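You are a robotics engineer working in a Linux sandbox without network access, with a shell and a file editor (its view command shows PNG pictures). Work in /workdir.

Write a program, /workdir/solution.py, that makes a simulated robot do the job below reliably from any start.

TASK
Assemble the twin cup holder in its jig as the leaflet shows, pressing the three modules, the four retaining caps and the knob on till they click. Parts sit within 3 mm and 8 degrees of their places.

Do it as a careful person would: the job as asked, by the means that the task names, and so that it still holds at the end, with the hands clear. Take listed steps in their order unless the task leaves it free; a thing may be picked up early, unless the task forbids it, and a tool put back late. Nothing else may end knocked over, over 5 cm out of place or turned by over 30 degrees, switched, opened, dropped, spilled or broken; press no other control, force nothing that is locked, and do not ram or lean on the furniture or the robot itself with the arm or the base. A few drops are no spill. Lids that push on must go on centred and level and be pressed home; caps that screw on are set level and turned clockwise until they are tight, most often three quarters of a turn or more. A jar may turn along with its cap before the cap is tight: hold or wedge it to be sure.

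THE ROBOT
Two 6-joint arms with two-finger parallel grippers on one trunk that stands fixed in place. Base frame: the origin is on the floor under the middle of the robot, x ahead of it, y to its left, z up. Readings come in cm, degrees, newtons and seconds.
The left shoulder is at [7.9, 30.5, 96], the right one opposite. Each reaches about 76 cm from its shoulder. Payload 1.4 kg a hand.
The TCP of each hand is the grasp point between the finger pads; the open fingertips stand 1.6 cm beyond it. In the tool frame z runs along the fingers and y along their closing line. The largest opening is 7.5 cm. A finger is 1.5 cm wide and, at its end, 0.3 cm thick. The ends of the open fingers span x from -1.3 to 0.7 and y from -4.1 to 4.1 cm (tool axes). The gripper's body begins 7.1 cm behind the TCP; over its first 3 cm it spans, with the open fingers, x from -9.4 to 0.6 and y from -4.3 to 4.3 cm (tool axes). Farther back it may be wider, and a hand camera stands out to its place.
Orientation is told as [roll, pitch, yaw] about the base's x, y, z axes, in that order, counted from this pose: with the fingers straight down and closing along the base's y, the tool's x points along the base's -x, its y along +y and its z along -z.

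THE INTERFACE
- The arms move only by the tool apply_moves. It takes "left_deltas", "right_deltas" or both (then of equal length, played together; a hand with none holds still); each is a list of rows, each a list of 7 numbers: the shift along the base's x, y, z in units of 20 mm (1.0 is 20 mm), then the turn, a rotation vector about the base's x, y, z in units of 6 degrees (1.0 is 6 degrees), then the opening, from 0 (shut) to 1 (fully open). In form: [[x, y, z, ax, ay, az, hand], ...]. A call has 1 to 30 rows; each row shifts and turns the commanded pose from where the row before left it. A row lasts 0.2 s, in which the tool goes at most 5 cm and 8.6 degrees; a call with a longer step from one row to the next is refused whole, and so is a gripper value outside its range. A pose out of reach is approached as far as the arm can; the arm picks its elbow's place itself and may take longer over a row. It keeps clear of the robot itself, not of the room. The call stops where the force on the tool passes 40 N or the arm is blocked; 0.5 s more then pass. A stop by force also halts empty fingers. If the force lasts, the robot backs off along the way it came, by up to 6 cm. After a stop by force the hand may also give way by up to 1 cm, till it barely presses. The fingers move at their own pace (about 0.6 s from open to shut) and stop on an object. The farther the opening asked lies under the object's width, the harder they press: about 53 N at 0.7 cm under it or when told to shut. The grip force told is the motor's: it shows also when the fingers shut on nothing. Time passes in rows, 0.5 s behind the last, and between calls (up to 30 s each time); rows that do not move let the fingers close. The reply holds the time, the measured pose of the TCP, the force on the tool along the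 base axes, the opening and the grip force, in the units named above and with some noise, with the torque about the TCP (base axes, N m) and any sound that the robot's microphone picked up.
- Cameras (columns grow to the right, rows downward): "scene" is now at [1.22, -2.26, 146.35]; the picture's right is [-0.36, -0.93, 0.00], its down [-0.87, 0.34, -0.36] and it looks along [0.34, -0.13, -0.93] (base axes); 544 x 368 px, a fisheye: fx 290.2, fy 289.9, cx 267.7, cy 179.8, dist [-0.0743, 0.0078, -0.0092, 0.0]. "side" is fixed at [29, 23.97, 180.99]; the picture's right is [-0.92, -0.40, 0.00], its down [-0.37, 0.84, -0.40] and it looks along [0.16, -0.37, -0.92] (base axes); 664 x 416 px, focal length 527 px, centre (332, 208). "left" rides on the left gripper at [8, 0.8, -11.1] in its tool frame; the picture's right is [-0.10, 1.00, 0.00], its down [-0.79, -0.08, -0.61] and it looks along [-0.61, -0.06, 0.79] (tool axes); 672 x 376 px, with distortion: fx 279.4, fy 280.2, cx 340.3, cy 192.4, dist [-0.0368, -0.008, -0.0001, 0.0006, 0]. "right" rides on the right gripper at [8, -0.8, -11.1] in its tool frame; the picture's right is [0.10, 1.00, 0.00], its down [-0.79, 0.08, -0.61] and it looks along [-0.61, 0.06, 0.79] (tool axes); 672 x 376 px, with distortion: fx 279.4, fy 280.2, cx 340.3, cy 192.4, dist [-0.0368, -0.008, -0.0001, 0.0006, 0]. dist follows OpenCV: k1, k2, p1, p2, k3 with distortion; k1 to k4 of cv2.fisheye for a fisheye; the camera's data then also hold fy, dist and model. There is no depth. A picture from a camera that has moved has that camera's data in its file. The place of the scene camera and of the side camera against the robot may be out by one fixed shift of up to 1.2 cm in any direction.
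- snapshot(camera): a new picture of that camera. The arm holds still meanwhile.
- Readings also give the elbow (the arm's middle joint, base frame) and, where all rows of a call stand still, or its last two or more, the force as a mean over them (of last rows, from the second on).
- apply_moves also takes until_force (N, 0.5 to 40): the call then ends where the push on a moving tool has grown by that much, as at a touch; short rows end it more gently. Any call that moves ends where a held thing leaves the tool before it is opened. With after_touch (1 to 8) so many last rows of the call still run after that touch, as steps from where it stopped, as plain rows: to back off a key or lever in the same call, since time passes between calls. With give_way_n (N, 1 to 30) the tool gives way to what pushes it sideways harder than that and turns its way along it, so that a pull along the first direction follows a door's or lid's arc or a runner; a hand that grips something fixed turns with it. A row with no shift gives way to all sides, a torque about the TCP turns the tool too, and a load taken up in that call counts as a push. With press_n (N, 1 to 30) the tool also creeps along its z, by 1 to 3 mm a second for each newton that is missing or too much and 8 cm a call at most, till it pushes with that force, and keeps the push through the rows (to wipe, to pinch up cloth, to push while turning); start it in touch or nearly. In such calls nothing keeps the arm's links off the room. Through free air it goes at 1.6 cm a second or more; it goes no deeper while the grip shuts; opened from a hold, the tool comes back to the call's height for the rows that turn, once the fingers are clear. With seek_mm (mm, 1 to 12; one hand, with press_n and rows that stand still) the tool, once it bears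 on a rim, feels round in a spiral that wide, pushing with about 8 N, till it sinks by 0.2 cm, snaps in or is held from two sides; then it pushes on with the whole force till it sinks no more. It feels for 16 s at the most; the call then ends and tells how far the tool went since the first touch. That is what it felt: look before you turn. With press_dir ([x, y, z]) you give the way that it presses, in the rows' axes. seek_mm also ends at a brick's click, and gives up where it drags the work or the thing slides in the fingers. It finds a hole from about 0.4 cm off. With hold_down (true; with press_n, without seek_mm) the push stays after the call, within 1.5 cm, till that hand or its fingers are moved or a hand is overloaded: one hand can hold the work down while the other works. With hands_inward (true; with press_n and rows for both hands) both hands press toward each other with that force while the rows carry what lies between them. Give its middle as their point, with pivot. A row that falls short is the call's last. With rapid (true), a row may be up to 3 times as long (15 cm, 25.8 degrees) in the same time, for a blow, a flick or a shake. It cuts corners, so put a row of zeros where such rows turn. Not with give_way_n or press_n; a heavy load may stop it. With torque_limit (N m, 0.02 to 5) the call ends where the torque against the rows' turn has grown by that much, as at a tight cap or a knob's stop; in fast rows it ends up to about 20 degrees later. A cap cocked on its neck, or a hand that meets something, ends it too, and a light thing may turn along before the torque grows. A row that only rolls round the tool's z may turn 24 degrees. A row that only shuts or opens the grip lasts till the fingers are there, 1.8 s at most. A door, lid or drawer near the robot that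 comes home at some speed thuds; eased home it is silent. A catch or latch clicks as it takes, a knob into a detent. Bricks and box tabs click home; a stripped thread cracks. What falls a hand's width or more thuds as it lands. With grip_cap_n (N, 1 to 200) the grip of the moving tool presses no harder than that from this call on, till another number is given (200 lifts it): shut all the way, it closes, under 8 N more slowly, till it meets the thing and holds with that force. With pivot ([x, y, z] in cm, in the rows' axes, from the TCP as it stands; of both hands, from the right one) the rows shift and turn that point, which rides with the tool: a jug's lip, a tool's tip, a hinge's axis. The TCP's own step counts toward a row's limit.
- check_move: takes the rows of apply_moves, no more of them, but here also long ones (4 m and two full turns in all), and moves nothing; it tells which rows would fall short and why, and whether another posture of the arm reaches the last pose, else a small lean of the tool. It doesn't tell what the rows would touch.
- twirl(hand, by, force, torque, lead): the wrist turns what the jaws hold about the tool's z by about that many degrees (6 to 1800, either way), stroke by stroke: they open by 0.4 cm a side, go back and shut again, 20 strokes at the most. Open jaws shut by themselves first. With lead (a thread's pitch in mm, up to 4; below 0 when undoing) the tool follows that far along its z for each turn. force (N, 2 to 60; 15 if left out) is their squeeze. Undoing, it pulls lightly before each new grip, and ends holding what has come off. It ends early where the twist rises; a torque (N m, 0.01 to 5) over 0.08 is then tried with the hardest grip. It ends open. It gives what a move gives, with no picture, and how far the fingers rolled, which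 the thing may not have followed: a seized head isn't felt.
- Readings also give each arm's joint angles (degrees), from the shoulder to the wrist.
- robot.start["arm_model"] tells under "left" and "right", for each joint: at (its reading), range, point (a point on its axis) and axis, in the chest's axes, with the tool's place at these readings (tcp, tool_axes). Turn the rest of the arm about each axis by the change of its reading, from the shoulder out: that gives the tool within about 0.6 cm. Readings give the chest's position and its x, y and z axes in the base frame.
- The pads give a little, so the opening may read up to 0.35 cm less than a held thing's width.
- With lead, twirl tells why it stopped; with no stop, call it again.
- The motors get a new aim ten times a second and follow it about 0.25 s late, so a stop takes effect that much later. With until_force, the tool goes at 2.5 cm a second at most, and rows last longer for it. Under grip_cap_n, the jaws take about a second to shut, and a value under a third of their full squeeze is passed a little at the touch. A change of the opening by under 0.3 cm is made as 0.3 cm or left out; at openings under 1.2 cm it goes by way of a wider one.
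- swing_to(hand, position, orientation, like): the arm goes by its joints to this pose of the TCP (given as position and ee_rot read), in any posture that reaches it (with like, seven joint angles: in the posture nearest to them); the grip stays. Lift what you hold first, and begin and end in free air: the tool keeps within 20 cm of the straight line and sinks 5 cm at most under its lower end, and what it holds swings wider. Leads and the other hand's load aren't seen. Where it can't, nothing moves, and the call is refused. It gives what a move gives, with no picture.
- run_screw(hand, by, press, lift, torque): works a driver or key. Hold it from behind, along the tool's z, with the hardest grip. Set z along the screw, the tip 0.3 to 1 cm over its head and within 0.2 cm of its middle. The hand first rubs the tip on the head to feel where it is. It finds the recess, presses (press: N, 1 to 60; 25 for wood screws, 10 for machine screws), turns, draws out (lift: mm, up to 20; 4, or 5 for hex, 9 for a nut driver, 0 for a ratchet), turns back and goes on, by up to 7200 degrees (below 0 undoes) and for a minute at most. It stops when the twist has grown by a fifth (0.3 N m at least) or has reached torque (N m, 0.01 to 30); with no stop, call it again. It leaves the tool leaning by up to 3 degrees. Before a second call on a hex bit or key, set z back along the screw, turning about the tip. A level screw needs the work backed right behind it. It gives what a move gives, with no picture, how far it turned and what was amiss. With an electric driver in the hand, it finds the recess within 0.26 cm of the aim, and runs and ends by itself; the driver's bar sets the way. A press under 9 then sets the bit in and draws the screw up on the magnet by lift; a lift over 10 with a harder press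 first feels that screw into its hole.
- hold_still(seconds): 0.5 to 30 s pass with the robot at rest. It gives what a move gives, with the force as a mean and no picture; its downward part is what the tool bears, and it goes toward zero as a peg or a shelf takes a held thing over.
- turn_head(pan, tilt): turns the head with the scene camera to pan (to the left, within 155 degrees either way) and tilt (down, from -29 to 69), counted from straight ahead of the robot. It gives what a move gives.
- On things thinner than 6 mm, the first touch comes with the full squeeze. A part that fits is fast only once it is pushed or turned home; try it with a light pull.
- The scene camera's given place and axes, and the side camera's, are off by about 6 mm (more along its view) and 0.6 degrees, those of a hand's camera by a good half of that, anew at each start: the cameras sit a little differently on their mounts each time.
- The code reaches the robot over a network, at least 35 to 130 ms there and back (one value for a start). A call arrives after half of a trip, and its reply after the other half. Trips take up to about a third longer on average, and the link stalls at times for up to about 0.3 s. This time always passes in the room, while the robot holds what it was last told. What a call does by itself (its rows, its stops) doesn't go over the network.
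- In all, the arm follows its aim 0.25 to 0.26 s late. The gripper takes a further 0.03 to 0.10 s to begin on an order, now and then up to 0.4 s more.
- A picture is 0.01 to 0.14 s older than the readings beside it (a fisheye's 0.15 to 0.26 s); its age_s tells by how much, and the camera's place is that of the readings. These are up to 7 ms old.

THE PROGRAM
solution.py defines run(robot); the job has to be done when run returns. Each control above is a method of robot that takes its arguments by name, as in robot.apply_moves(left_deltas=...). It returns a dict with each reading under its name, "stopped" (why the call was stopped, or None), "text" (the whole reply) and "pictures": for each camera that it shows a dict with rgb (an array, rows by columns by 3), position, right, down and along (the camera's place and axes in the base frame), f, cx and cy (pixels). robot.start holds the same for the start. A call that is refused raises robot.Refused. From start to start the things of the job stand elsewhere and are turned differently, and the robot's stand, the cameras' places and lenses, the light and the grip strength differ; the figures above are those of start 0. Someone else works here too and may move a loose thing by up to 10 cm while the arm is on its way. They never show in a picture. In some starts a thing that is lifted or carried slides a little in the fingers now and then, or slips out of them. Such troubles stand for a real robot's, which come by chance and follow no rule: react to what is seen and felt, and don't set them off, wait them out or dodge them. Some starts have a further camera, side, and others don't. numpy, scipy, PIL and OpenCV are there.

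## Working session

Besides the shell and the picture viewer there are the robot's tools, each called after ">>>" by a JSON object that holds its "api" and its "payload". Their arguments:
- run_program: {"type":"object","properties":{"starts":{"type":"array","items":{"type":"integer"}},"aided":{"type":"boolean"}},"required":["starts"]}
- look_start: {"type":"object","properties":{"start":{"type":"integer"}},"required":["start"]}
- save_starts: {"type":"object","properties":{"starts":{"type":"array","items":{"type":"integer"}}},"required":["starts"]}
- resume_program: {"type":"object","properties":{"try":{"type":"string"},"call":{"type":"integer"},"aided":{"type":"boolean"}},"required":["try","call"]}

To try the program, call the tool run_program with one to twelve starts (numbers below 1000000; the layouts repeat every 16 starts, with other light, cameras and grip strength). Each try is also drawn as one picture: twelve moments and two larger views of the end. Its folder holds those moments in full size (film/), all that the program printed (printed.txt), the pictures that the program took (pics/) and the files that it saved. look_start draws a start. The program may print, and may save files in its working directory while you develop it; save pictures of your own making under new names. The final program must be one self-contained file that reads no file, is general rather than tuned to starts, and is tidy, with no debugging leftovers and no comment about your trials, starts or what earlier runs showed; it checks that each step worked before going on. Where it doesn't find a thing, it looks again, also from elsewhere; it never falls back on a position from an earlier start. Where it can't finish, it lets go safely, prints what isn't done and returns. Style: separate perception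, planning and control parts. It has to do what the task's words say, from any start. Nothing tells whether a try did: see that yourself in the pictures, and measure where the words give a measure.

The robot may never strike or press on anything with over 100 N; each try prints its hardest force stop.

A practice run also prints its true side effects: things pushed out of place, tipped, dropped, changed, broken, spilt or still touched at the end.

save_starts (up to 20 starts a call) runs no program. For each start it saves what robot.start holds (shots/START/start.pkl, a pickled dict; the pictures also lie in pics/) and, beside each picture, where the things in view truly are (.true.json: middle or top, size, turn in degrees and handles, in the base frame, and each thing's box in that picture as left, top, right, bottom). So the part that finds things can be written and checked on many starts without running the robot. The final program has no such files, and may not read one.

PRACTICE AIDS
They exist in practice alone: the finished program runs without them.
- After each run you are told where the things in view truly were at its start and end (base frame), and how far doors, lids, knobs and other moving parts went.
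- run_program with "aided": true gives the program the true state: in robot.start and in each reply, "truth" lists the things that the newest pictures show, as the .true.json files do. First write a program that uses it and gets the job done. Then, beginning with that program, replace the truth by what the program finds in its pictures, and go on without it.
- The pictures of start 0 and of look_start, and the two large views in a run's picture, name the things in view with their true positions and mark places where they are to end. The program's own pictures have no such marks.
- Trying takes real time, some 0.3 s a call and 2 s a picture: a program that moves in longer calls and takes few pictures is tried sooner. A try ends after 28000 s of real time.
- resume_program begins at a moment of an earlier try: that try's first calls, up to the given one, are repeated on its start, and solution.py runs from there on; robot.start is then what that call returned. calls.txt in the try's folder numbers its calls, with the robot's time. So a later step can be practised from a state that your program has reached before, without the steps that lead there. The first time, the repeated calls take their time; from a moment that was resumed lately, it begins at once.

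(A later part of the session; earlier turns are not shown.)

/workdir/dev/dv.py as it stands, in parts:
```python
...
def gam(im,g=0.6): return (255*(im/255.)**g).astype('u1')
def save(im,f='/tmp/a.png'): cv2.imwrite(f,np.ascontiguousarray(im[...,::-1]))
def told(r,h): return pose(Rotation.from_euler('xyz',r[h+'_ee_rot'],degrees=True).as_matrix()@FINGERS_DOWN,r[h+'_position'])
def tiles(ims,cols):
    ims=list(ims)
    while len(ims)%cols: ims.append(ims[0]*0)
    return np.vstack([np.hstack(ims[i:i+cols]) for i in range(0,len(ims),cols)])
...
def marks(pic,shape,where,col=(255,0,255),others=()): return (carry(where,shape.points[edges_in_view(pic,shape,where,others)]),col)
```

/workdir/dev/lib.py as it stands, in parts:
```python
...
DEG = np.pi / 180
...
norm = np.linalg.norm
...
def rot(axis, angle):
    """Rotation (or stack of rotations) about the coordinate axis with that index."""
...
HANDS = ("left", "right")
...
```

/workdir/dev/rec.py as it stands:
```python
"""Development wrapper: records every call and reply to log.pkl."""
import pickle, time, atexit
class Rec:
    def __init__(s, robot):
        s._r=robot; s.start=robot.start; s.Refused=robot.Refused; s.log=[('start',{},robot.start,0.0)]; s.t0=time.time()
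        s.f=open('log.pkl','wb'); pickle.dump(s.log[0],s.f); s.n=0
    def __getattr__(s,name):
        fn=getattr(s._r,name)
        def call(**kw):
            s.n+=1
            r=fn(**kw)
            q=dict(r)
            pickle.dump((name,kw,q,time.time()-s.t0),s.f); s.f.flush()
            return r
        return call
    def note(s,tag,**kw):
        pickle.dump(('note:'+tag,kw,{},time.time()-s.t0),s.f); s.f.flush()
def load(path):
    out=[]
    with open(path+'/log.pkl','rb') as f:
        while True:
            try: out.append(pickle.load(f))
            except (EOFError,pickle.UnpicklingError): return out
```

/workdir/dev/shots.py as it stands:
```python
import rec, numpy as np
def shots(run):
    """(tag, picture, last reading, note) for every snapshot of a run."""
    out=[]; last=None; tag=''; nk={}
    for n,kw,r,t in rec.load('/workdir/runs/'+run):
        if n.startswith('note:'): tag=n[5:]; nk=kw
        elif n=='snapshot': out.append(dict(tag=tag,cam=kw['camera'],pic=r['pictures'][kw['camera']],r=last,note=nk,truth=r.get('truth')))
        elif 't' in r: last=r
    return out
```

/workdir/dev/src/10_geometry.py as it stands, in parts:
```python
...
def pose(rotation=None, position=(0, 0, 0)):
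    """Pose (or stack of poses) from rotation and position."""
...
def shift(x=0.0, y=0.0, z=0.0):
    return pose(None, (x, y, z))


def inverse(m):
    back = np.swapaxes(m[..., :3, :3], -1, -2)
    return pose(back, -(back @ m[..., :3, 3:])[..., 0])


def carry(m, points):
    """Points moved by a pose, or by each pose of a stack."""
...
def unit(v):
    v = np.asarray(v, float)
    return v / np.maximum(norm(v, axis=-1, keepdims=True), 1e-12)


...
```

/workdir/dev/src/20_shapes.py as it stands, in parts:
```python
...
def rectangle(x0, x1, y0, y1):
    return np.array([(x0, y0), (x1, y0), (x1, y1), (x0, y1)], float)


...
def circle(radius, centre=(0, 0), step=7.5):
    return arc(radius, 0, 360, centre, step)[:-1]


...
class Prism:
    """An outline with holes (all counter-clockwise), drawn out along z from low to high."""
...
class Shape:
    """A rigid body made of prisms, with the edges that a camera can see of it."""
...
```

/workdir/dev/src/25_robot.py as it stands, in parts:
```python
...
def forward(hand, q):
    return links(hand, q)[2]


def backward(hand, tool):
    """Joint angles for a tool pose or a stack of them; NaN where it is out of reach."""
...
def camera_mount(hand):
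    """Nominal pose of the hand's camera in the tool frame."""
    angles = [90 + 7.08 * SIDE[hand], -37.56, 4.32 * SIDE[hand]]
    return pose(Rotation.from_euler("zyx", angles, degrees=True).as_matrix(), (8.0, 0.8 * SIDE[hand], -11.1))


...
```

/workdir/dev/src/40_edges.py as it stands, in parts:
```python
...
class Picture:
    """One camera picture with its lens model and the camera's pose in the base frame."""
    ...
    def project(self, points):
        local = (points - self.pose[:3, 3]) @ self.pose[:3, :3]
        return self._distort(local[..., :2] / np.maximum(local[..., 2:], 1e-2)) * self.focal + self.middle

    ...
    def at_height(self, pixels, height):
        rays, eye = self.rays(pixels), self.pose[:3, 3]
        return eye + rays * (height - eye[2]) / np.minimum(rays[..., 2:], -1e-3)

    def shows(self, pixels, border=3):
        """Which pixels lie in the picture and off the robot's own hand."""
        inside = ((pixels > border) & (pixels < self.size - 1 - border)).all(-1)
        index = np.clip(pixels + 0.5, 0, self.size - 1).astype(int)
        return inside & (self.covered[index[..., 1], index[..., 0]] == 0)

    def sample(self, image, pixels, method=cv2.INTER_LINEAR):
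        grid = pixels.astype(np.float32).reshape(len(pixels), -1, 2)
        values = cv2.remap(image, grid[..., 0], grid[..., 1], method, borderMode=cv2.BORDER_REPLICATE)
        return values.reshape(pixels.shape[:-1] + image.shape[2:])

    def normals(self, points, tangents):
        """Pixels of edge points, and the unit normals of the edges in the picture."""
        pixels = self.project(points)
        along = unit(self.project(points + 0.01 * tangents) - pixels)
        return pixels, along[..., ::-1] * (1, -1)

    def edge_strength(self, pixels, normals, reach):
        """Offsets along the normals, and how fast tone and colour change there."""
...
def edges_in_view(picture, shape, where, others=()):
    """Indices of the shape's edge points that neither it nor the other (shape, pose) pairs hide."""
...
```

View /workdir/start0/pics/000_scene.png

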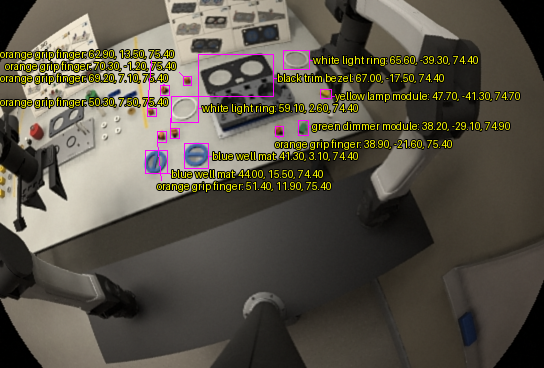

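```bash
cd /workdir; ls shots/0 shots/0/pics runs/005_start0 runs/005_start0/pics | head -100; cat dev/hb.py
```

```text
runs/005_start0:
calls.txt
film
film.png
hist.pkl
log.pkl
pics
printed.txt
solution.py

runs/005_start0/pics:
000_left.json
000_left.png
000_right.json
000_right.png
000_scene.json
000_scene.png
000_side.json
000_side.png
003_right.json
003_right.png
005_right.json
005_right.png
007_right.json
007_right.png
010_right.json
010_right.png
012_right.json
012_right.png
016_right.json
016_right.png
019_right.json
019_right.png
022_right.json
022_right.png
025_right.json
025_right.png
028_right.json
028_right.png
032_right.json
032_right.png
035_right.json
035_right.png
039_right.json
039_right.png
042_right.json
042_right.png
045_right.json
045_right.png
049_right.json
049_right.png
052_right.json
052_right.png
054_right.json
054_right.png
057_right.json
057_right.png
059_right.json
059_right.png
062_right.json
062_right.png
064_right.json
064_right.png
067_right.json
067_right.png
069_right.json
069_right.png
073_right.json
073_right.png
075_right.json
075_right.png
078_right.json
078_right.png
080_right.json
080_right.png
082_right.json
082_right.png
085_right.json
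085_right.png
087_right.json
087_right.png
093_right.json
093_right.png
098_right.json
098_right.png
104_right.json
104_right.png
110_right.json
110_right.png
115_right.json
115_right.png
119_right.json
119_right.png
125_right.json
125_right.png
131_right.json
131_right.png
136_right.json
136_right.png
141_right.json
import sys; sys.path.insert(0,'/workdir/dev')
from shots import *; from vis0 import *
from scipy.optimize import least_squares
import pickle
np.set_printoptions(precision=3,suppress=True,linewidth=170)
P0=dict(wx=5.7,wr=3.7,pr0=4.05,pr1=5.44,pw=.93,sw=.45,lx=.73,ly=1.03,dx=.93,dy0=3.07,dy1=4.93,cx=1.23,cy0=-5.03,cy1=-2.97,ox=11.6,oy=5.9,orr=1.25)
def seg(a,b,n):
    a,b=np.array(a,float),np.array(b,float); t=(np.arange(n)+1)/(n+1); d=(b-a)/np.linalg.norm(b-a)
    return np.c_[a+t[:,None]*(b-a),np.tile(d,(n,1))]
def arc(c,r,a0,a1,n):
    t=np.radians(np.linspace(a0,a1,n)); s=np.sign(a1-a0)
    return np.c_[c[0]+r*np.cos(t),c[1]+r*np.sin(t),-s*np.sin(t),s*np.cos(t)]
def rect(x0,x1,y0,y1,n=6): return np.vstack([seg((x0,y0),(x1,y0),n),seg((x1,y0),(x1,y1),n),seg((x1,y1),(x0,y1),n),seg((x0,y1),(x0,y0),n)])
def model(p):
    g=type('g',(),p); E=[]
    for s in (-1,1):
        c=np.array([s*g.wx,0])
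        for k in range(4): E.append(arc(c,g.wr,k*90+12,k*90+78,16))
        for a in (90,270,0 if s>0 else 180):
            e=np.vstack([seg((g.pr0,-g.pw),(g.pr1,-g.pw),4),seg((g.pr1,-g.pw),(g.pr1,g.pw),6),seg((g.pr1,g.pw),(g.pr0,g.pw),4),seg((g.pr0,g.pw),(g.pr0,g.sw),1),seg((g.pr0,-g.sw),(g.pr0,-g.pw),1),seg((g.pr0,g.sw),(g.wr,g.sw),1),seg((g.wr,-g.sw),(g.pr0,-g.sw),1)])
            R=rz(a*D)[:2,:2]; E.append(np.c_[e[:,:2]@R.T+c,e[:,2:]@R.T])
    E+=[rect(-g.lx,g.lx,-g.ly,g.ly),rect(-g.dx,g.dx,g.dy0,g.dy1),rect(-g.cx,g.cx,g.cy0,g.cy1)]
    a,b=g.ox-g.orr,g.oy-g.orr
    E+=[seg((-a,-g.oy),(a,-g.oy),30),seg((a,g.oy),(-a,g.oy),30),seg((g.ox,-b),(g.ox,b),14),seg((-g.ox,b),(-g.ox,-b),14)]
    for k,(u,v) in enumerate([(1,1),(-1,1),(-1,-1),(1,-1)]): E.append(arc((u*a,v*b),g.orr,k*90+20,k*90+70,3))
    E=np.vstack(E); z=np.zeros(len(E)); return np.c_[E[:,:2],z],np.c_[E[:,2:],z]
def exp6(v): return T(Rot.from_rotvec(v[3:]).as_matrix(),v[:3])
MASK=np.zeros((376,672),'u1')
cv2.fillPoly(MASK,[np.array([[120,305],[160,245],[262,148],[276,150],[264,300],[345,296],[345,335],[405,335],[408,165],[422,162],[545,300],[480,376],[130,376]])],1)
def normals(p,M,X,Tn):
    u=project(p,app(M,X)); t=project(p,app(M,X+.01*Tn))-u; t/=np.linalg.norm(t,axis=1)[:,None]; return u,np.c_[t[:,1],-t[:,0]]
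def vis(u):
    ok=(u[:,0]>4)&(u[:,0]<667)&(u[:,1]>4)&(u[:,1]<371); ui=np.clip(u.round().astype(int),0,[671,375]); return ok&(MASK[ui[:,1],ui[:,0]]==0)
def prof(G,u,n,R,st=.5):
    s=np.arange(-R-1,R+1.01,st); t=np.c_[-n[:,1],n[:,0]]; o=0
    for k in (-1,0,1):
        q=(u[:,None]+s[None,:,None]*n[:,None]+k*t[:,None]).astype('f4'); o=o+cv2.remap(G,q[...,0],q[...,1],cv2.INTER_CUBIC,borderMode=cv2.BORDER_REPLICATE)/3
    k=int(1/st); return s[k:-k],(o[:,2*k:]-o[:,:-2*k])/2
def find(G,u,n,R,thr=.02):
    s,g=prof(G,u,n,R); a=np.abs(g); pk=np.zeros_like(a); m=(a[:,1:-1]>a[:,:-2])&(a[:,1:-1]>=a[:,2:]); pk[:,1:-1]=a[:,1:-1]*m
    k=(np.sqrt(pk)*np.exp(-(s/R)**2)).argmax(1).clip(1,len(s)-2); i=np.arange(len(u)); l,c,r=a[i,k-1],a[i,k],a[i,k+1]
    return s[k]+.5*.5*(l-r)/np.minimum(l-2*c+r,-1e-9),pk[i,k]>thr,g[i,k]
def gray(p): return np.log(p['rgb'].astype('f4').mean(2)+25)
def coarse(p,M,X,Tn):
    G=cv2.GaussianBlur(gray(p),(0,0),1.5); gx=cv2.Sobel(G,-1,1,0)/8*(1-MASK); gy=cv2.Sobel(G,-1,0,1)/8*(1-MASK); best=[]
    sh=np.stack(np.meshgrid(np.arange(-45,46,2),np.arange(-45,46,2)),-1).reshape(-1,2)
    for yaw in (-6,-3,0,3,6):
      for dz in (-1.2,0,1.2):
        N=M@T(rz(yaw*D),[0,0,dz]); u,n=normals(p,N,X,Tn); k=vis(u); u,n=u[k],n[k]; q=(u[None]+sh[:,None]).astype('f4')
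        sc=np.minimum(np.abs(cv2.remap(gx,q[...,0],q[...,1],0)*n[:,0]+cv2.remap(gy,q[...,0],q[...,1],0)*n[:,1]),.04).mean(1)
        j=sc.argmax(); best.append((sc[j],N,sh[j],k))
    sc,N,d,k=max(best,key=lambda b:b[0]); u=project(p,app(N,X[k]))+d
    v=least_squares(lambda v:(project(p,app(N@exp6(v),X[k]))-u).ravel(),np.zeros(6)).x
    return N@exp6(v)
def refine(p,M,X,Tn,Rs=(8,6,4,3,2,2)):
    G=gray(p)
    for R in Rs:
        u,n=normals(p,M,X,Tn); d,ok,g=find(G,u,n,R); ok&=vis(u); tg=u+d[:,None]*n
        s=least_squares(lambda v:((project(p,app(M@exp6(v),X[ok]))-tg[ok])*n[ok]).sum(1),np.zeros(6),loss='cauchy',f_scale=R/5); M=M@exp6(s.x)
    return M,ok,tg,n,s.fun
if __name__=='__main__':
    S=[s for s in shots('005_start0') if s['tag']=='house']; H=T(rz(-92*D),[50.3,-17.5,80]); X,Tn=model(P0); Ms=[]
    for s in S: p=s['pic']; Ms.append(coarse(p,inv(campose(p))@H,X,Tn))
    keys=[k for k in P0 if k!='wx']; P=dict(P0)
    for it in range(3):
        X,Tn=model(P); F=[refine(s['pic'],M,X,Tn) for s,M in zip(S,Ms)]; Ms=[f[0] for f in F]
        good=[i for i,f in enumerate(F) if np.median(np.abs(f[4]))<.45]
        def res(v):
            Q=dict(P); Q.update(zip(keys,v)); X,_=model(Q); o=[]
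            for j,i in enumerate(good):
                M,ok,tg,n,_=F[i]; o.append(((project(S[i]['pic'],app(M@exp6(v[len(keys)+6*j:][:6]),X[ok]))-tg[ok])*n[ok]).sum(1))
            return np.concatenate(o)
        r=least_squares(res,np.r_[[P[k] for k in keys],np.zeros(6*len(good))],loss='cauchy',f_scale=.3,max_nfev=8); P.update(zip(keys,r.x))
        print(len(good),np.median(np.abs(r.fun)),{k:round(float(v),3) for k,v in P.items()})
    for s,f in zip(S,F):
        W=campose(s['pic'])@f[0]; print(f[1].sum(),np.median(np.abs(f[4])).round(2),W[:3,3],Rot.from_matrix(W[:3,:3]).as_euler('xyz',degrees=True))
    pickle.dump((P,Ms,good),open('/workdir/dev/hb.pkl','wb'))
```

```bash
cd /workdir/dev; cat > t.py <<'EOF'
from dv import *
S=shots('005_start0')
for i,s in enumerate(S): print(i,s['tag'],s['cam'],np.round(s['r'][s['cam']+'_position'],1) if s['cam']!='scene' else '',s['r'].get(s['cam']+'_ee_rot'))
S6=shots('006_start0')
for i,s in enumerate(S6): print(i,s['tag'],s['cam'],np.round(s['r'][s['cam']+'_position'],1) if s['cam'] in HANDS else '',s['r'].get(s['cam']+'_ee_rot'))
H=[s for s in S if s['tag']=='house']
save(tiles([gam(H[i]['pic']['rgb'][::-1,::-1]) for i in (0,5,12,20)],2))
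EOF
python t.py
```

```text
0 leaf right [69.8 -9.8 97.3] [0.2, -64.8, 0.0]
1 leaf right [ 74.  -20.2  97.6] [0.2, -69.6, -0.5]
2 leaf right [ 73.9 -29.2  96.8] [0.6, -68.6, -1.0]
3 leaf right [ 74.1 -28.   90.6] [0.1, -60.6, -0.1]
4 leaf right [ 69.7 -11.8  88.5] [-0.6, -56.8, 0.9]
5 house right [ 46.8 -13.1  88.5] [7.5, -5.1, -64.9]
6 house right [ 47.7 -14.4  87.3] [-2.6, -20.0, 35.6]
7 house right [ 51.1 -19.8  88.5] [-2.4, -21.6, 109.0]
8 house right [ 45.8 -13.7  88.8] [10.1, -8.4, -7.0]
9 house right [ 47.9 -10.6  90.7] [-8.0, 3.7, 86.2]
10 house right [ 47.1 -18.2  88.6] [23.5, -11.5, -88.7]
11 house right [ 50.7 -12.6  89.2] [5.3, 0.0, -51.3]
12 house right [ 50.3 -22.6  88.5] [1.1, -2.5, 83.5]
13 house right [ 45.6 -12.6  88.1] [-15.9, -23.7, 7.9]
14 house right [ 50.9 -19.   90. ] [-1.0, -11.4, 108.5]
15 house right [ 50.  -13.3  90. ] [-14.4, -21.6, -24.3]
16 house right [ 46.9 -19.6  90.1] [-21.2, -0.9, 38.9]
17 house right [ 48.5 -21.6  88.3] [-2.1, 3.5, 56.2]
18 house right [ 48.6 -25.5  88.2] [7.7, -14.3, 12.9]
19 house right [ 48.1 -22.8  87.6] [-4.1, -23.9, -6.2]
20 house right [ 49.8 -25.7  90.6] [21.7, 12.2, -36.1]
21 house right [ 48.  -30.6  87.5] [12.8, 24.2, -83.9]
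22 house right [ 50.7 -17.2  89.8] [16.8, -13.3, -0.2]
23 house right [ 45.5 -19.   88.5] [-20.1, 5.0, 78.2]
24 house right [ 47.9 -17.6  90.3] [4.3, 6.0, -54.3]
25 house right [ 51.3 -14.9  89.5] [1.9, -10.4, 14.0]
26 house right [ 48.6 -14.7  87.6] [8.5, -14.1, -55.3]
27 house right [ 53.  -20.   88.4] [-1.6, -15.5, -76.6]
28 house right [ 50.7 -23.1  87.4] [-6.2, -12.2, -88.1]
29 house right [ 51.4 -20.1  88.6] [1.2, 24.6, -87.3]
30 house right [ 52.2 -21.   88.2] [14.0, -5.9, 15.6]
31 finger right [ 35.4 -21.5  86. ] [-0.3, -19.2, 0.4]
32 finger right [ 38.5 -19.6  79.3] [0.5, -19.6, 79.5]
33 finger right [ 37.6 -18.6  86.2] [-0.7, -19.9, -69.6]
34 finger right [ 39.8 -17.4  80.7] [0.4, 21.1, 69.6]
35 dimmer right [ 34.6 -29.   86. ] [0.0, -19.0, -0.1]
36 dimmer right [ 37.7 -26.9  79.3] [0.7, -19.8, 79.8]
37 dimmer right [ 36.8 -26.3  86. ] [-0.7, -19.7, -70.1]
38 dimmer right [ 39.  -24.8  80. ] [0.4, 20.7, 70.0]
39 knob right [ 32.4 -35.9  86. ] [0.1, -19.0, -0.2]
40 knob right [ 35.6 -33.9  79.2] [0.4, -19.5, 79.7]
41 knob right [ 36.5 -37.8  79.1] [-0.3, -19.7, -70.1]
42 knob right [ 36.7 -31.5  79.2] [0.3, 19.9, 69.8]
43 lamp right [ 49.6 -40.9  79.4] [0.0, -19.9, 0.0]
44 lamp right [ 45.2 -40.7  88. ] [5.9, -23.6, 76.9]
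45 lamp right [ 48.5 -43.1  79.3] [-0.3, -19.6, -69.9]
46 lamp right [ 48.6 -36.8  80. ] [0.6, 20.0, 70.1]
47 charger right [ 57.  -43.5  77.5] [0.8, -17.9, -0.3]
48 charger right [ 55.2 -41.   79.8] [2.1, -20.3, 79.0]
49 open right [ 39.9 -40.   89.7] [0.1, -9.7, -0.3]
50 open right [ 39.8 -40.1  89.7] [-0.1, -9.7, -0.3]
51 open right [ 39.8 -40.1  89.7] [0.0, -9.7, -0.3]
52 open right [ 39.8 -40.1  89.7] [0.0, -9.7, -0.3]
53 open right [ 39.8 -40.1  89.7] [0.0, -9.7, -0.3]
0 hand left [39.9 14.  95. ] [0.1, -39.8, -64.5]
1 hand left [39.9 14.  95. ] [0.1, -39.8, -64.5]
2 hand left [39.9 14.  95. ] [0.1, -39.8, -64.6]
3 hand left [39.8 14.  95. ] [0.1, -39.8, -64.7]
4 hand left [39.8 14.  95. ] [0.1, -39.8, -64.7]
5 bezel right [ 52.2 -18.9  92.2] [0.2, -15.7, -0.3]
6 bezel right [ 57.9 -22.1  87.9] [-0.1, -24.7, 19.6]
7 mat left [44.   3.8 82. ] [-0.1, -10.0, -0.5]
8 mat left [42.   2.  81.1] [0.3, 0.1, -59.8]
9 mat left [44.7 16.  79.6] [0.1, -19.7, -0.2]
10 mat left [58.2  4.  84.2] [-0.1, -35.6, -29.8]
11 cmd right [ 49.7 -35.3  75.5] [0.0, -15.2, -0.4]
```

View /tmp/a.png

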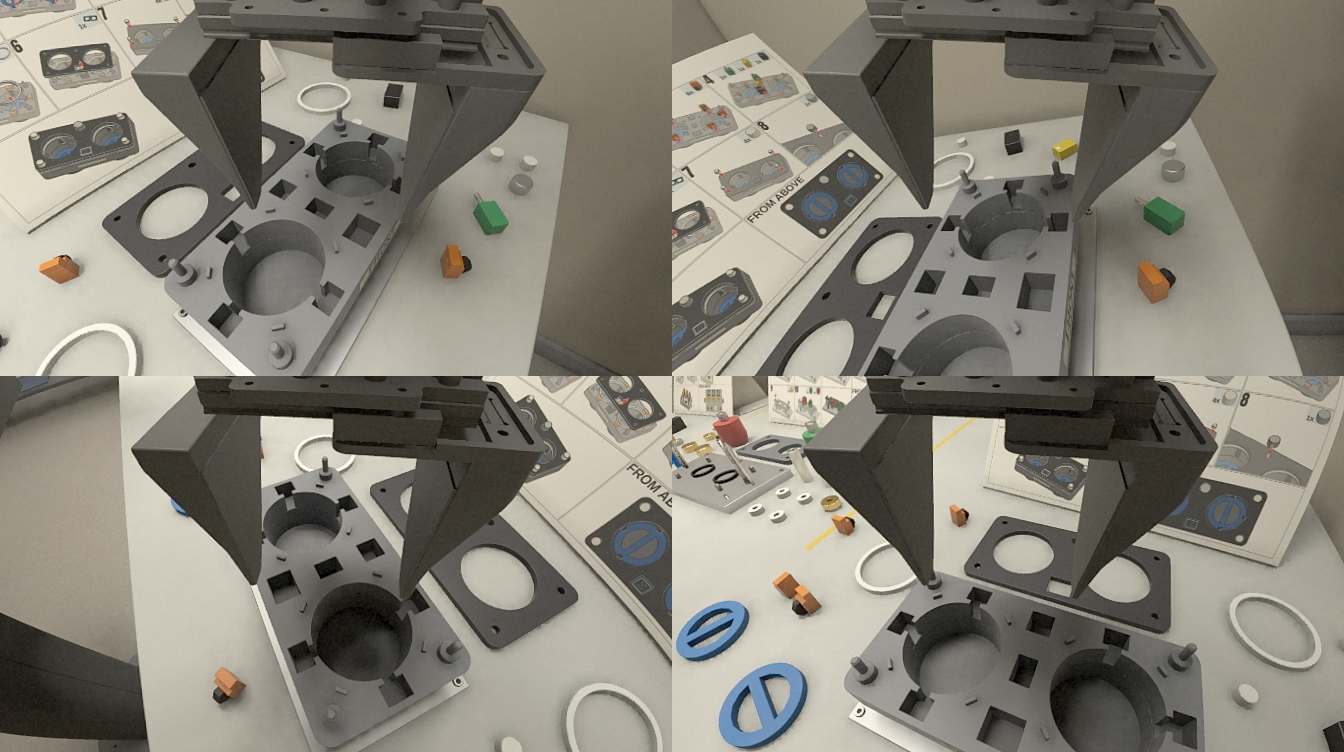

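```bash
cd /workdir/dev; cat >> dv.py <<'EOF'
def upright(pic,centre,half,size=300,marks=(),text='',g=.7,up=(0,0,1),gain=1.):
    """virtual pinhole view aimed at a 3-D point, with 'up' upward"""
    centre=np.array(centre,float); e=pic.pose[:3,3]; z=unit(centre-e); x=unit(np.cross(z,up)); y=np.cross(z,x); d=norm(centre-e)
    u=(np.arange(size)-size/2+.5)/size*2*half; P=centre+u[None,:,None]*x+u[:,None,None]*y
    im=gam(np.clip(pic.sample(pic.rgb,pic.project(P),cv2.INTER_CUBIC)*gain,0,255),g)
    for Q,col in marks:
        if len(Q):
            v=np.asarray(Q)-e; v=np.c_[v@x,v@y]/(v@z)[:,None]*d/half*size/2+size/2-.5
            for w in v:
                if np.abs(w).max()<5000: cv2.circle(im,(int(w[0]*8),int(w[1]*8)),7,col,-1,cv2.LINE_AA,3)
    for i,t in enumerate(text.split('\n')): cv2.putText(im,t,(3,12+13*i),0,.42,(255,255,0),1,cv2.LINE_AA)
    return im
EOF
cat > t.py <<'EOF'
from dv import *
P,Ms,good=pickle.load(open('hb.pkl','rb')); print({k:round(float(v),3) for k,v in P.items()})
S=[s for s in shots('005_start0') if s['tag']=='house']
pics=[Picture(S[i]['pic'],inverse(Ms[i])) for i in good]
def best(pts,n):
    c=[]
    for p in pics:
        for x in pts:
            u=p.project(np.array(x,float)); 
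            if p.shows(u,25) and not (120<u[0]<545 and u[1]>140): c.append((norm(x-p.pose[:3,3]),p,x))
    c.sort(key=lambda c:c[0]); return c[:n]
ims=[upright(p,x,1.8,300,text='%.1f'%d) for d,p,x in best([(10*a,4.6*b,1.2) for a in (1,-1) for b in (1,-1)],4)]
ims+=[upright(p,x,1.8,300,text='%.1f'%d,gain=1.5) for d,p,x in best([(10.4*a,0,-.6) for a in (1,-1)]+[(5.7*a,4.6*b,-.6) for a in (1,-1) for b in (1,-1)],60)[::8]]
save(tiles(ims,4))
EOF
python t.py
```

```text
{'wx': 5.7, 'wr': 3.695, 'pr0': 4.055, 'pr1': 5.442, 'pw': 0.933, 'sw': 0.447, 'lx': 0.736, 'ly': 1.034, 'dx': 0.931, 'dy0': 3.068, 'dy1': 4.928, 'cx': 1.241, 'cy0': -5.036, 'cy1': -2.958, 'ox': 11.589, 'oy': 5.888, 'orr': 1.209}
```

View /tmp/a.png

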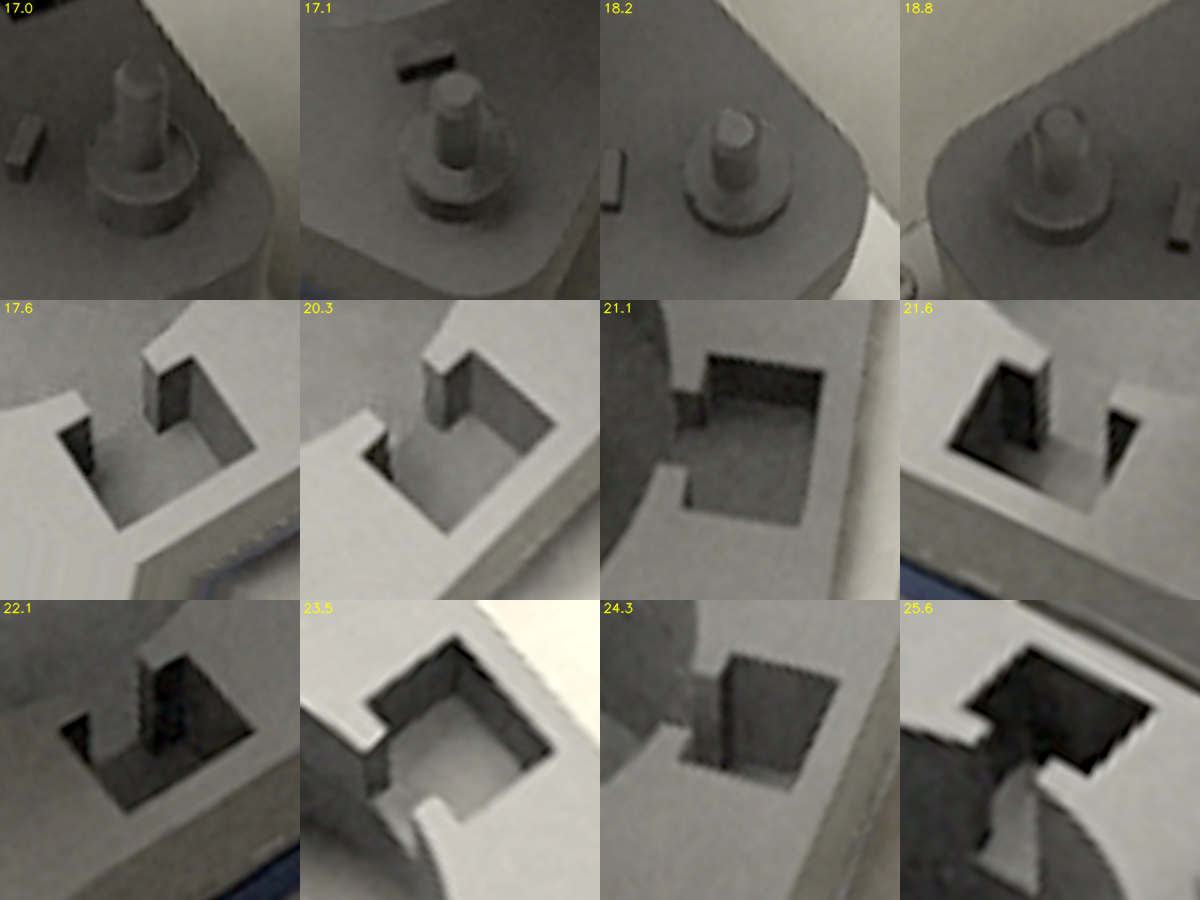

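```bash
cd /workdir/dev; cat >> dv.py <<'EOF'
def escore(pic,shape,where,others=(),cap=.08,mean=False):
    i=edges_in_view(pic,shape,where,others)
    if len(i)<2: return 0.
    px,n=pic.normals(carry(where,shape.points[i]),shape.tangents[i]@where[:3,:3].T)
    o,s=pic.edge_strength(px,n,1); v=np.sqrt(np.minimum(s[:,len(o)//2],3*cap)/cap)
    return v.mean() if mean else v.sum()
def scan(make,P,views,keys,span,n=9,rounds=2,refit=None,mean=True):
    P=dict(P)
    for r in range(rounds):
        for k in keys:
            sp=(span[k] if isinstance(span,dict) else span)/(1+r); xs=P[k]+np.linspace(-sp,sp,n); sc=[]
            for x in xs:
                sh=make({**P,k:x}); sc.append(sum(escore(p,sh,w,mean=mean) for p,w in views))
            sc=np.array(sc); j=int(np.clip(sc.argmax(),1,n-2)); c=np.polyfit(xs[j-1:j+2]-xs[j],sc[j-1:j+2],2)
            P[k]=float(xs[j]+np.clip(-c[1]/2/min(c[0],-1e-9),-sp/4,sp/4))
        if refit: views=refit(make(P),views)
        print({k:round(v,3) for k,v in P.items()},flush=True)
    return P,views
MASK=np.zeros((376,672),'u1')
cv2.fillPoly(MASK,[np.array([[120,305],[160,245],[262,148],[276,150],[264,300],[345,296],[345,335],[405,335],[408,165],[422,162],[545,300],[480,376],[130,376]])],1)
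EOF
cat > t.py <<'EOF'
from dv import *
P,Ms,good=pickle.load(open('hb.pkl','rb'))
S=[s for s in shots('005_start0') if s['tag']=='house']
pics=[Picture(S[i]['pic'],inverse(Ms[i])) for i in good]
for p in pics: p.covered=MASK
def near(x,lim=21): return [p for p in pics if norm(p.pose[:3,3]-x)<lim and p.shows(p.project(np.array(x,float)),15)]
# posts
V=[(p,pose(np.diag([a,b,1.]))) for a in (1,-1) for b in (1,-1) for p in near([10*a,4.6*b,1])]
print(len(V))
def post(p): return Shape(Prism(circle(p['rb'],(p['x'],p['y'])),-1,p['hb'],'',spacing=.15),Prism(circle(p['rp'],(p['x'],p['y'])),p['hb'],p['hp'],'',spacing=.15))
def post(p): return Shape(Prism(circle(p['rb'],(p['x'],p['y'])),0,p['hb'],'',spacing=.15),Prism(circle(p['rp'],(p['x'],p['y'])),p['hb'],p['hp'],'',spacing=.15))
Q,_=scan(post,dict(x=10,y=4.55,rb=.65,hb=.8,rp=.3,hp=2.5),V,['x','y','rb','hb','rp','hp'],dict(x=.2,y=.2,rb=.1,hb=.3,rp=.08,hp=.4))
ims=[upright(p,carry(w,[10,4.6,1.2]),1.8,300,[marks(p,post(Q),w)]) for p,w in V[::len(V)//4][:4]]
V=[(p,pose(rot(2,a),[5.7*s,0,0])) for a in (45,135,225,315) for s in (1,-1) for p in near([5.7*s+4.6*np.cos(a*DEG),4.6*np.sin(a*DEG),0],19)]
def tab(p): return Shape(Prism(rectangle(p['r0'],p['r1'],-p['w'],p['w']),0,p['h'],'',spacing=.1))
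Q,_=scan(tab,dict(r0=4.5,r1=4.7,w=.35,h=.3),V[::2],['r0','r1','w','h'],.15)
ims+=[upright(p,carry(w,[4.6,0,0]),1.2,300,[marks(p,tab(Q),w)]) for p,w in V[::len(V)//4][:4]]
def pocket(loop,d,R): return Shape(Prism(rectangle(-R,R,-R,R),-d,0,'',holes=[loop],spacing=.15))
def depth(loop,where,R,ds):
    sc=[]
    for d in ds:
        sh=pocket(loop,d,R); k=(np.abs(sh.points[:,2]+d)<1e-6)&(np.abs(sh.points[:,:2]).max(1)<R-.01); 
        for a in ('points','tangents','normals','round'): setattr(sh,a,getattr(sh,a)[k])
        v=[escore(p,sh,w,mean=True) for w in where for p in near(w[:3,3],26)]; v=[x for x in v if x>0]; sc.append(np.mean(v) if len(v)>1 else 0)
    print(' '.join('%.1f:%.2f'%x for x in zip(ds,sc)))
depth(rectangle(-.7,.7,-.93,.93),[pose(rot(2,a),[5.7*s,0,0])@shift(4.75) for s in (1,-1) for a in (90,270)],1.6,np.arange(1.4,3.01,.1))
depth(rectangle(-.73,.73,-1.03,1.03),[shift()],1.6,np.arange(1.4,4.01,.1))
depth(rectangle(-.93,.93,-.93,.93),[shift(0,4)],1.6,np.arange(1.4,4.01,.1))
depth(rectangle(-1.24,1.24,-1.04,1.04),[shift(0,-4)],1.6,np.arange(1.4,4.01,.1))
depth(circle(3.7),[shift(5.7),shift(-5.7)],4.5,np.arange(4,6.5,.1))
save(tiles(ims,4))
EOF
time python t.py
```

```text
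11
{'x': 9.938, 'y': 4.436, 'rb': 0.66, 'hb': 0.755, 'rp': 0.244, 'hp': 2.398}
{'x': 9.967, 'y': 4.408, 'rb': 0.676, 'hb': 0.717, 'rp': 0.25, 'hp': 2.475}
{'r0': 4.63, 'r1': 4.646, 'w': 0.349, 'h': 0.363}
{'r0': 4.655, 'r1': 4.693, 'w': 0.344, 'h': 0.386}
1.4:0.73 1.5:0.74 1.6:0.77 1.7:0.79 1.8:0.86 1.9:1.07 2.0:1.21 2.1:1.23 2.2:1.11 2.3:0.94 2.4:0.78 2.5:0.76 2.6:0.78 2.7:0.77 2.8:0.74 2.9:0.72 3.0:0.68
1.4:0.69 1.5:0.71 1.6:0.74 1.7:0.83 1.8:0.96 1.9:1.17 2.0:1.25 2.1:1.21 2.2:0.99 2.3:0.81 2.4:0.75 2.5:0.71 2.6:0.84 2.7:0.89 2.8:1.00 2.9:0.95 3.0:0.79 3.1:0.75 3.2:0.74 3.3:0.72 3.4:0.80 3.5:0.82 3.6:0.87 3.7:0.93 3.8:0.77 3.9:0.68 4.0:0.68
1.4:0.73 1.5:0.73 1.6:0.71 1.7:0.77 1.8:0.93 1.9:1.19 2.0:1.34 2.1:1.34 2.2:1.11 2.3:0.98 2.4:0.87 2.5:0.86 2.6:0.87 2.7:0.85 2.8:0.79 2.9:0.63 3.0:0.61 3.1:0.64 3.2:0.72 3.3:0.75 3.4:0.90 3.5:0.90 3.6:0.98 3.7:0.81 3.8:0.73 3.9:0.77 4.0:0.81
1.4:0.65 1.5:0.70 1.6:0.73 1.7:0.78 1.8:0.89 1.9:1.10 2.0:1.28 2.1:1.30 2.2:1.10 2.3:0.82 2.4:0.73 2.5:0.70 2.6:0.70 2.7:0.72 2.8:0.72 2.9:0.71 3.0:0.64 3.1:0.64 3.2:0.64 3.3:0.66 3.4:0.68 3.5:0.71 3.6:0.66 3.7:0.62 3.8:0.55 3.9:0.55 4.0:0.55
4.0:0.58 4.1:0.59 4.2:0.59 4.3:0.59 4.4:0.59 4.5:0.60 4.6:0.63 4.7:0.69 4.8:0.81 4.9:1.11 5.0:1.23 5.1:1.19 5.2:0.93 5.3:0.70 5.4:0.64 5.5:0.64 5.6:0.67 5.7:0.68 5.8:0.69 5.9:0.69 6.0:0.68 6.1:0.68 6.2:0.67 6.3:0.66 6.4:0.65
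real	0m7.621s
user	0m7.709s
sys	0m0.104s
```

View /tmp/a.png

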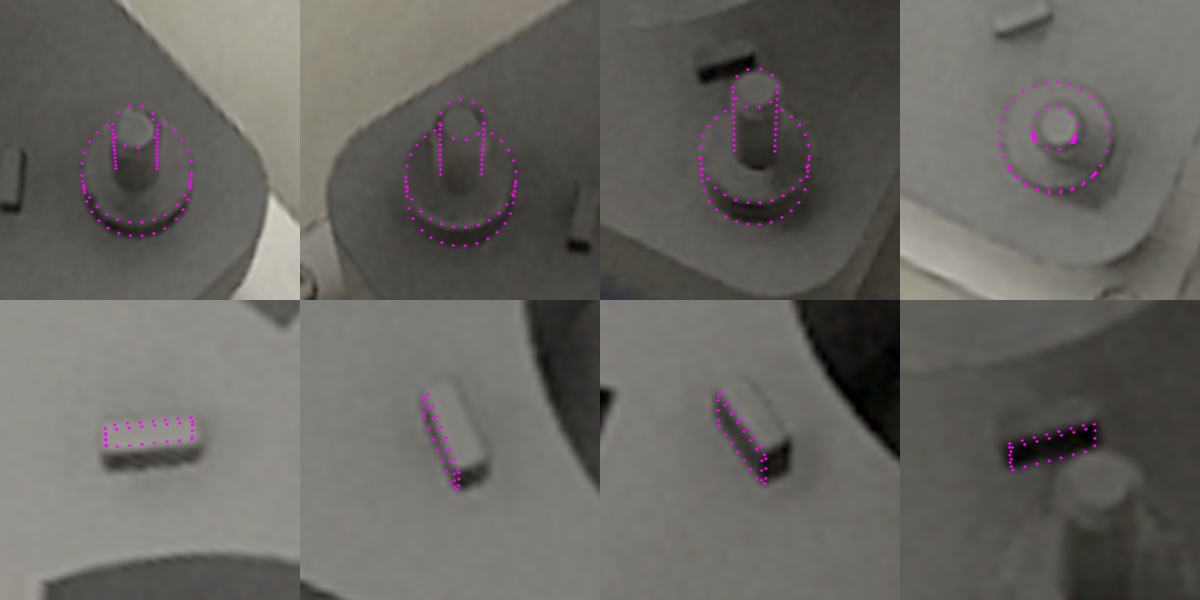

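```bash
cd /workdir/dev; cat > t.py <<'EOF'
from dv import *
S=shots('005_start0'); off=np.array([-.2,-.8,.7,5.2,.97,2.68])
def blob(pic,kind,near):
    hsv=cv2.cvtColor(pic.rgb,cv2.COLOR_RGB2HSV).astype(int); h,s,v=hsv.transpose(2,0,1)
    m={'finger':(h<17)&(s>130),'dimmer':(h>50)&(h<90)&(s>90),'lamp':(h>19)&(h<34)&(s>130),'charger':v<45}[kind]&(MASK==0)
    n,l,st,c=cv2.connectedComponentsWithStats(m.astype('u1')); u=pic.project(np.array(near,float))
    k=min([i for i in range(1,n) if st[i,4]>100],key=lambda i:norm(c[i]-u)); return pic.at_height(c[k],near[2])
T=dict(finger=(38.9,-21.6,75.4),dimmer=(38.2,-29.1,74.9),lamp=(47.7,-41.3,74.7),charger=(59,-45,75))
ims=[]
for s in S:
    if s['tag'] not in T: continue
    pic=Picture(s['pic'],forward('right',backward('right',told(s['r'],'right'))+off)@camera_mount('right'))
    c=blob(pic,s['tag'],T[s['tag']]); print(s['tag'],c); ims.append(upright(pic,c,2.2 if s['tag']=='finger' else 2.9,300,g=.6))
save(tiles(ims,4))
print([ (t['name'],t.get('middle'),t.get('turn')) for t in S[47]['truth']][:3]); print(S[47]['truth'][0])
EOF
time python t.py
```

```text
finger [ 37.41 -21.21  75.4 ]
finger [ 37.04 -21.12  75.4 ]
finger [ 37.05 -21.81  75.4 ]
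finger [ 36.79 -21.48  75.4 ]
dimmer [ 35.43 -28.46  74.9 ]
dimmer [ 35.11 -27.86  74.9 ]
dimmer [ 35.26 -28.99  74.9 ]
dimmer [ 34.83 -28.36  74.9 ]
lamp [ 45.82 -41.12  74.7 ]
lamp [ 45.51 -40.59  74.7 ]
lamp [ 45.65 -41.75  74.7 ]
lamp [ 45.09 -41.25  74.7 ]
charger [ 60.49 -41.47  75.  ]
charger [ 61.14 -43.33  75.  ]
[('blue well mat', None, None), ('white light ring', None, None), ('blue well mat', None, None)]
{'name': 'blue well mat', 'centre': [41.3, 3.1, 74.4], 'size': [7.1, 7.1, 0.9], 'yaw': 157.0, 'tilt': 0, 'foot_top_z': [74.0, 74.9]}
real	0m0.595s
user	0m0.635s
sys	0m0.095s
```

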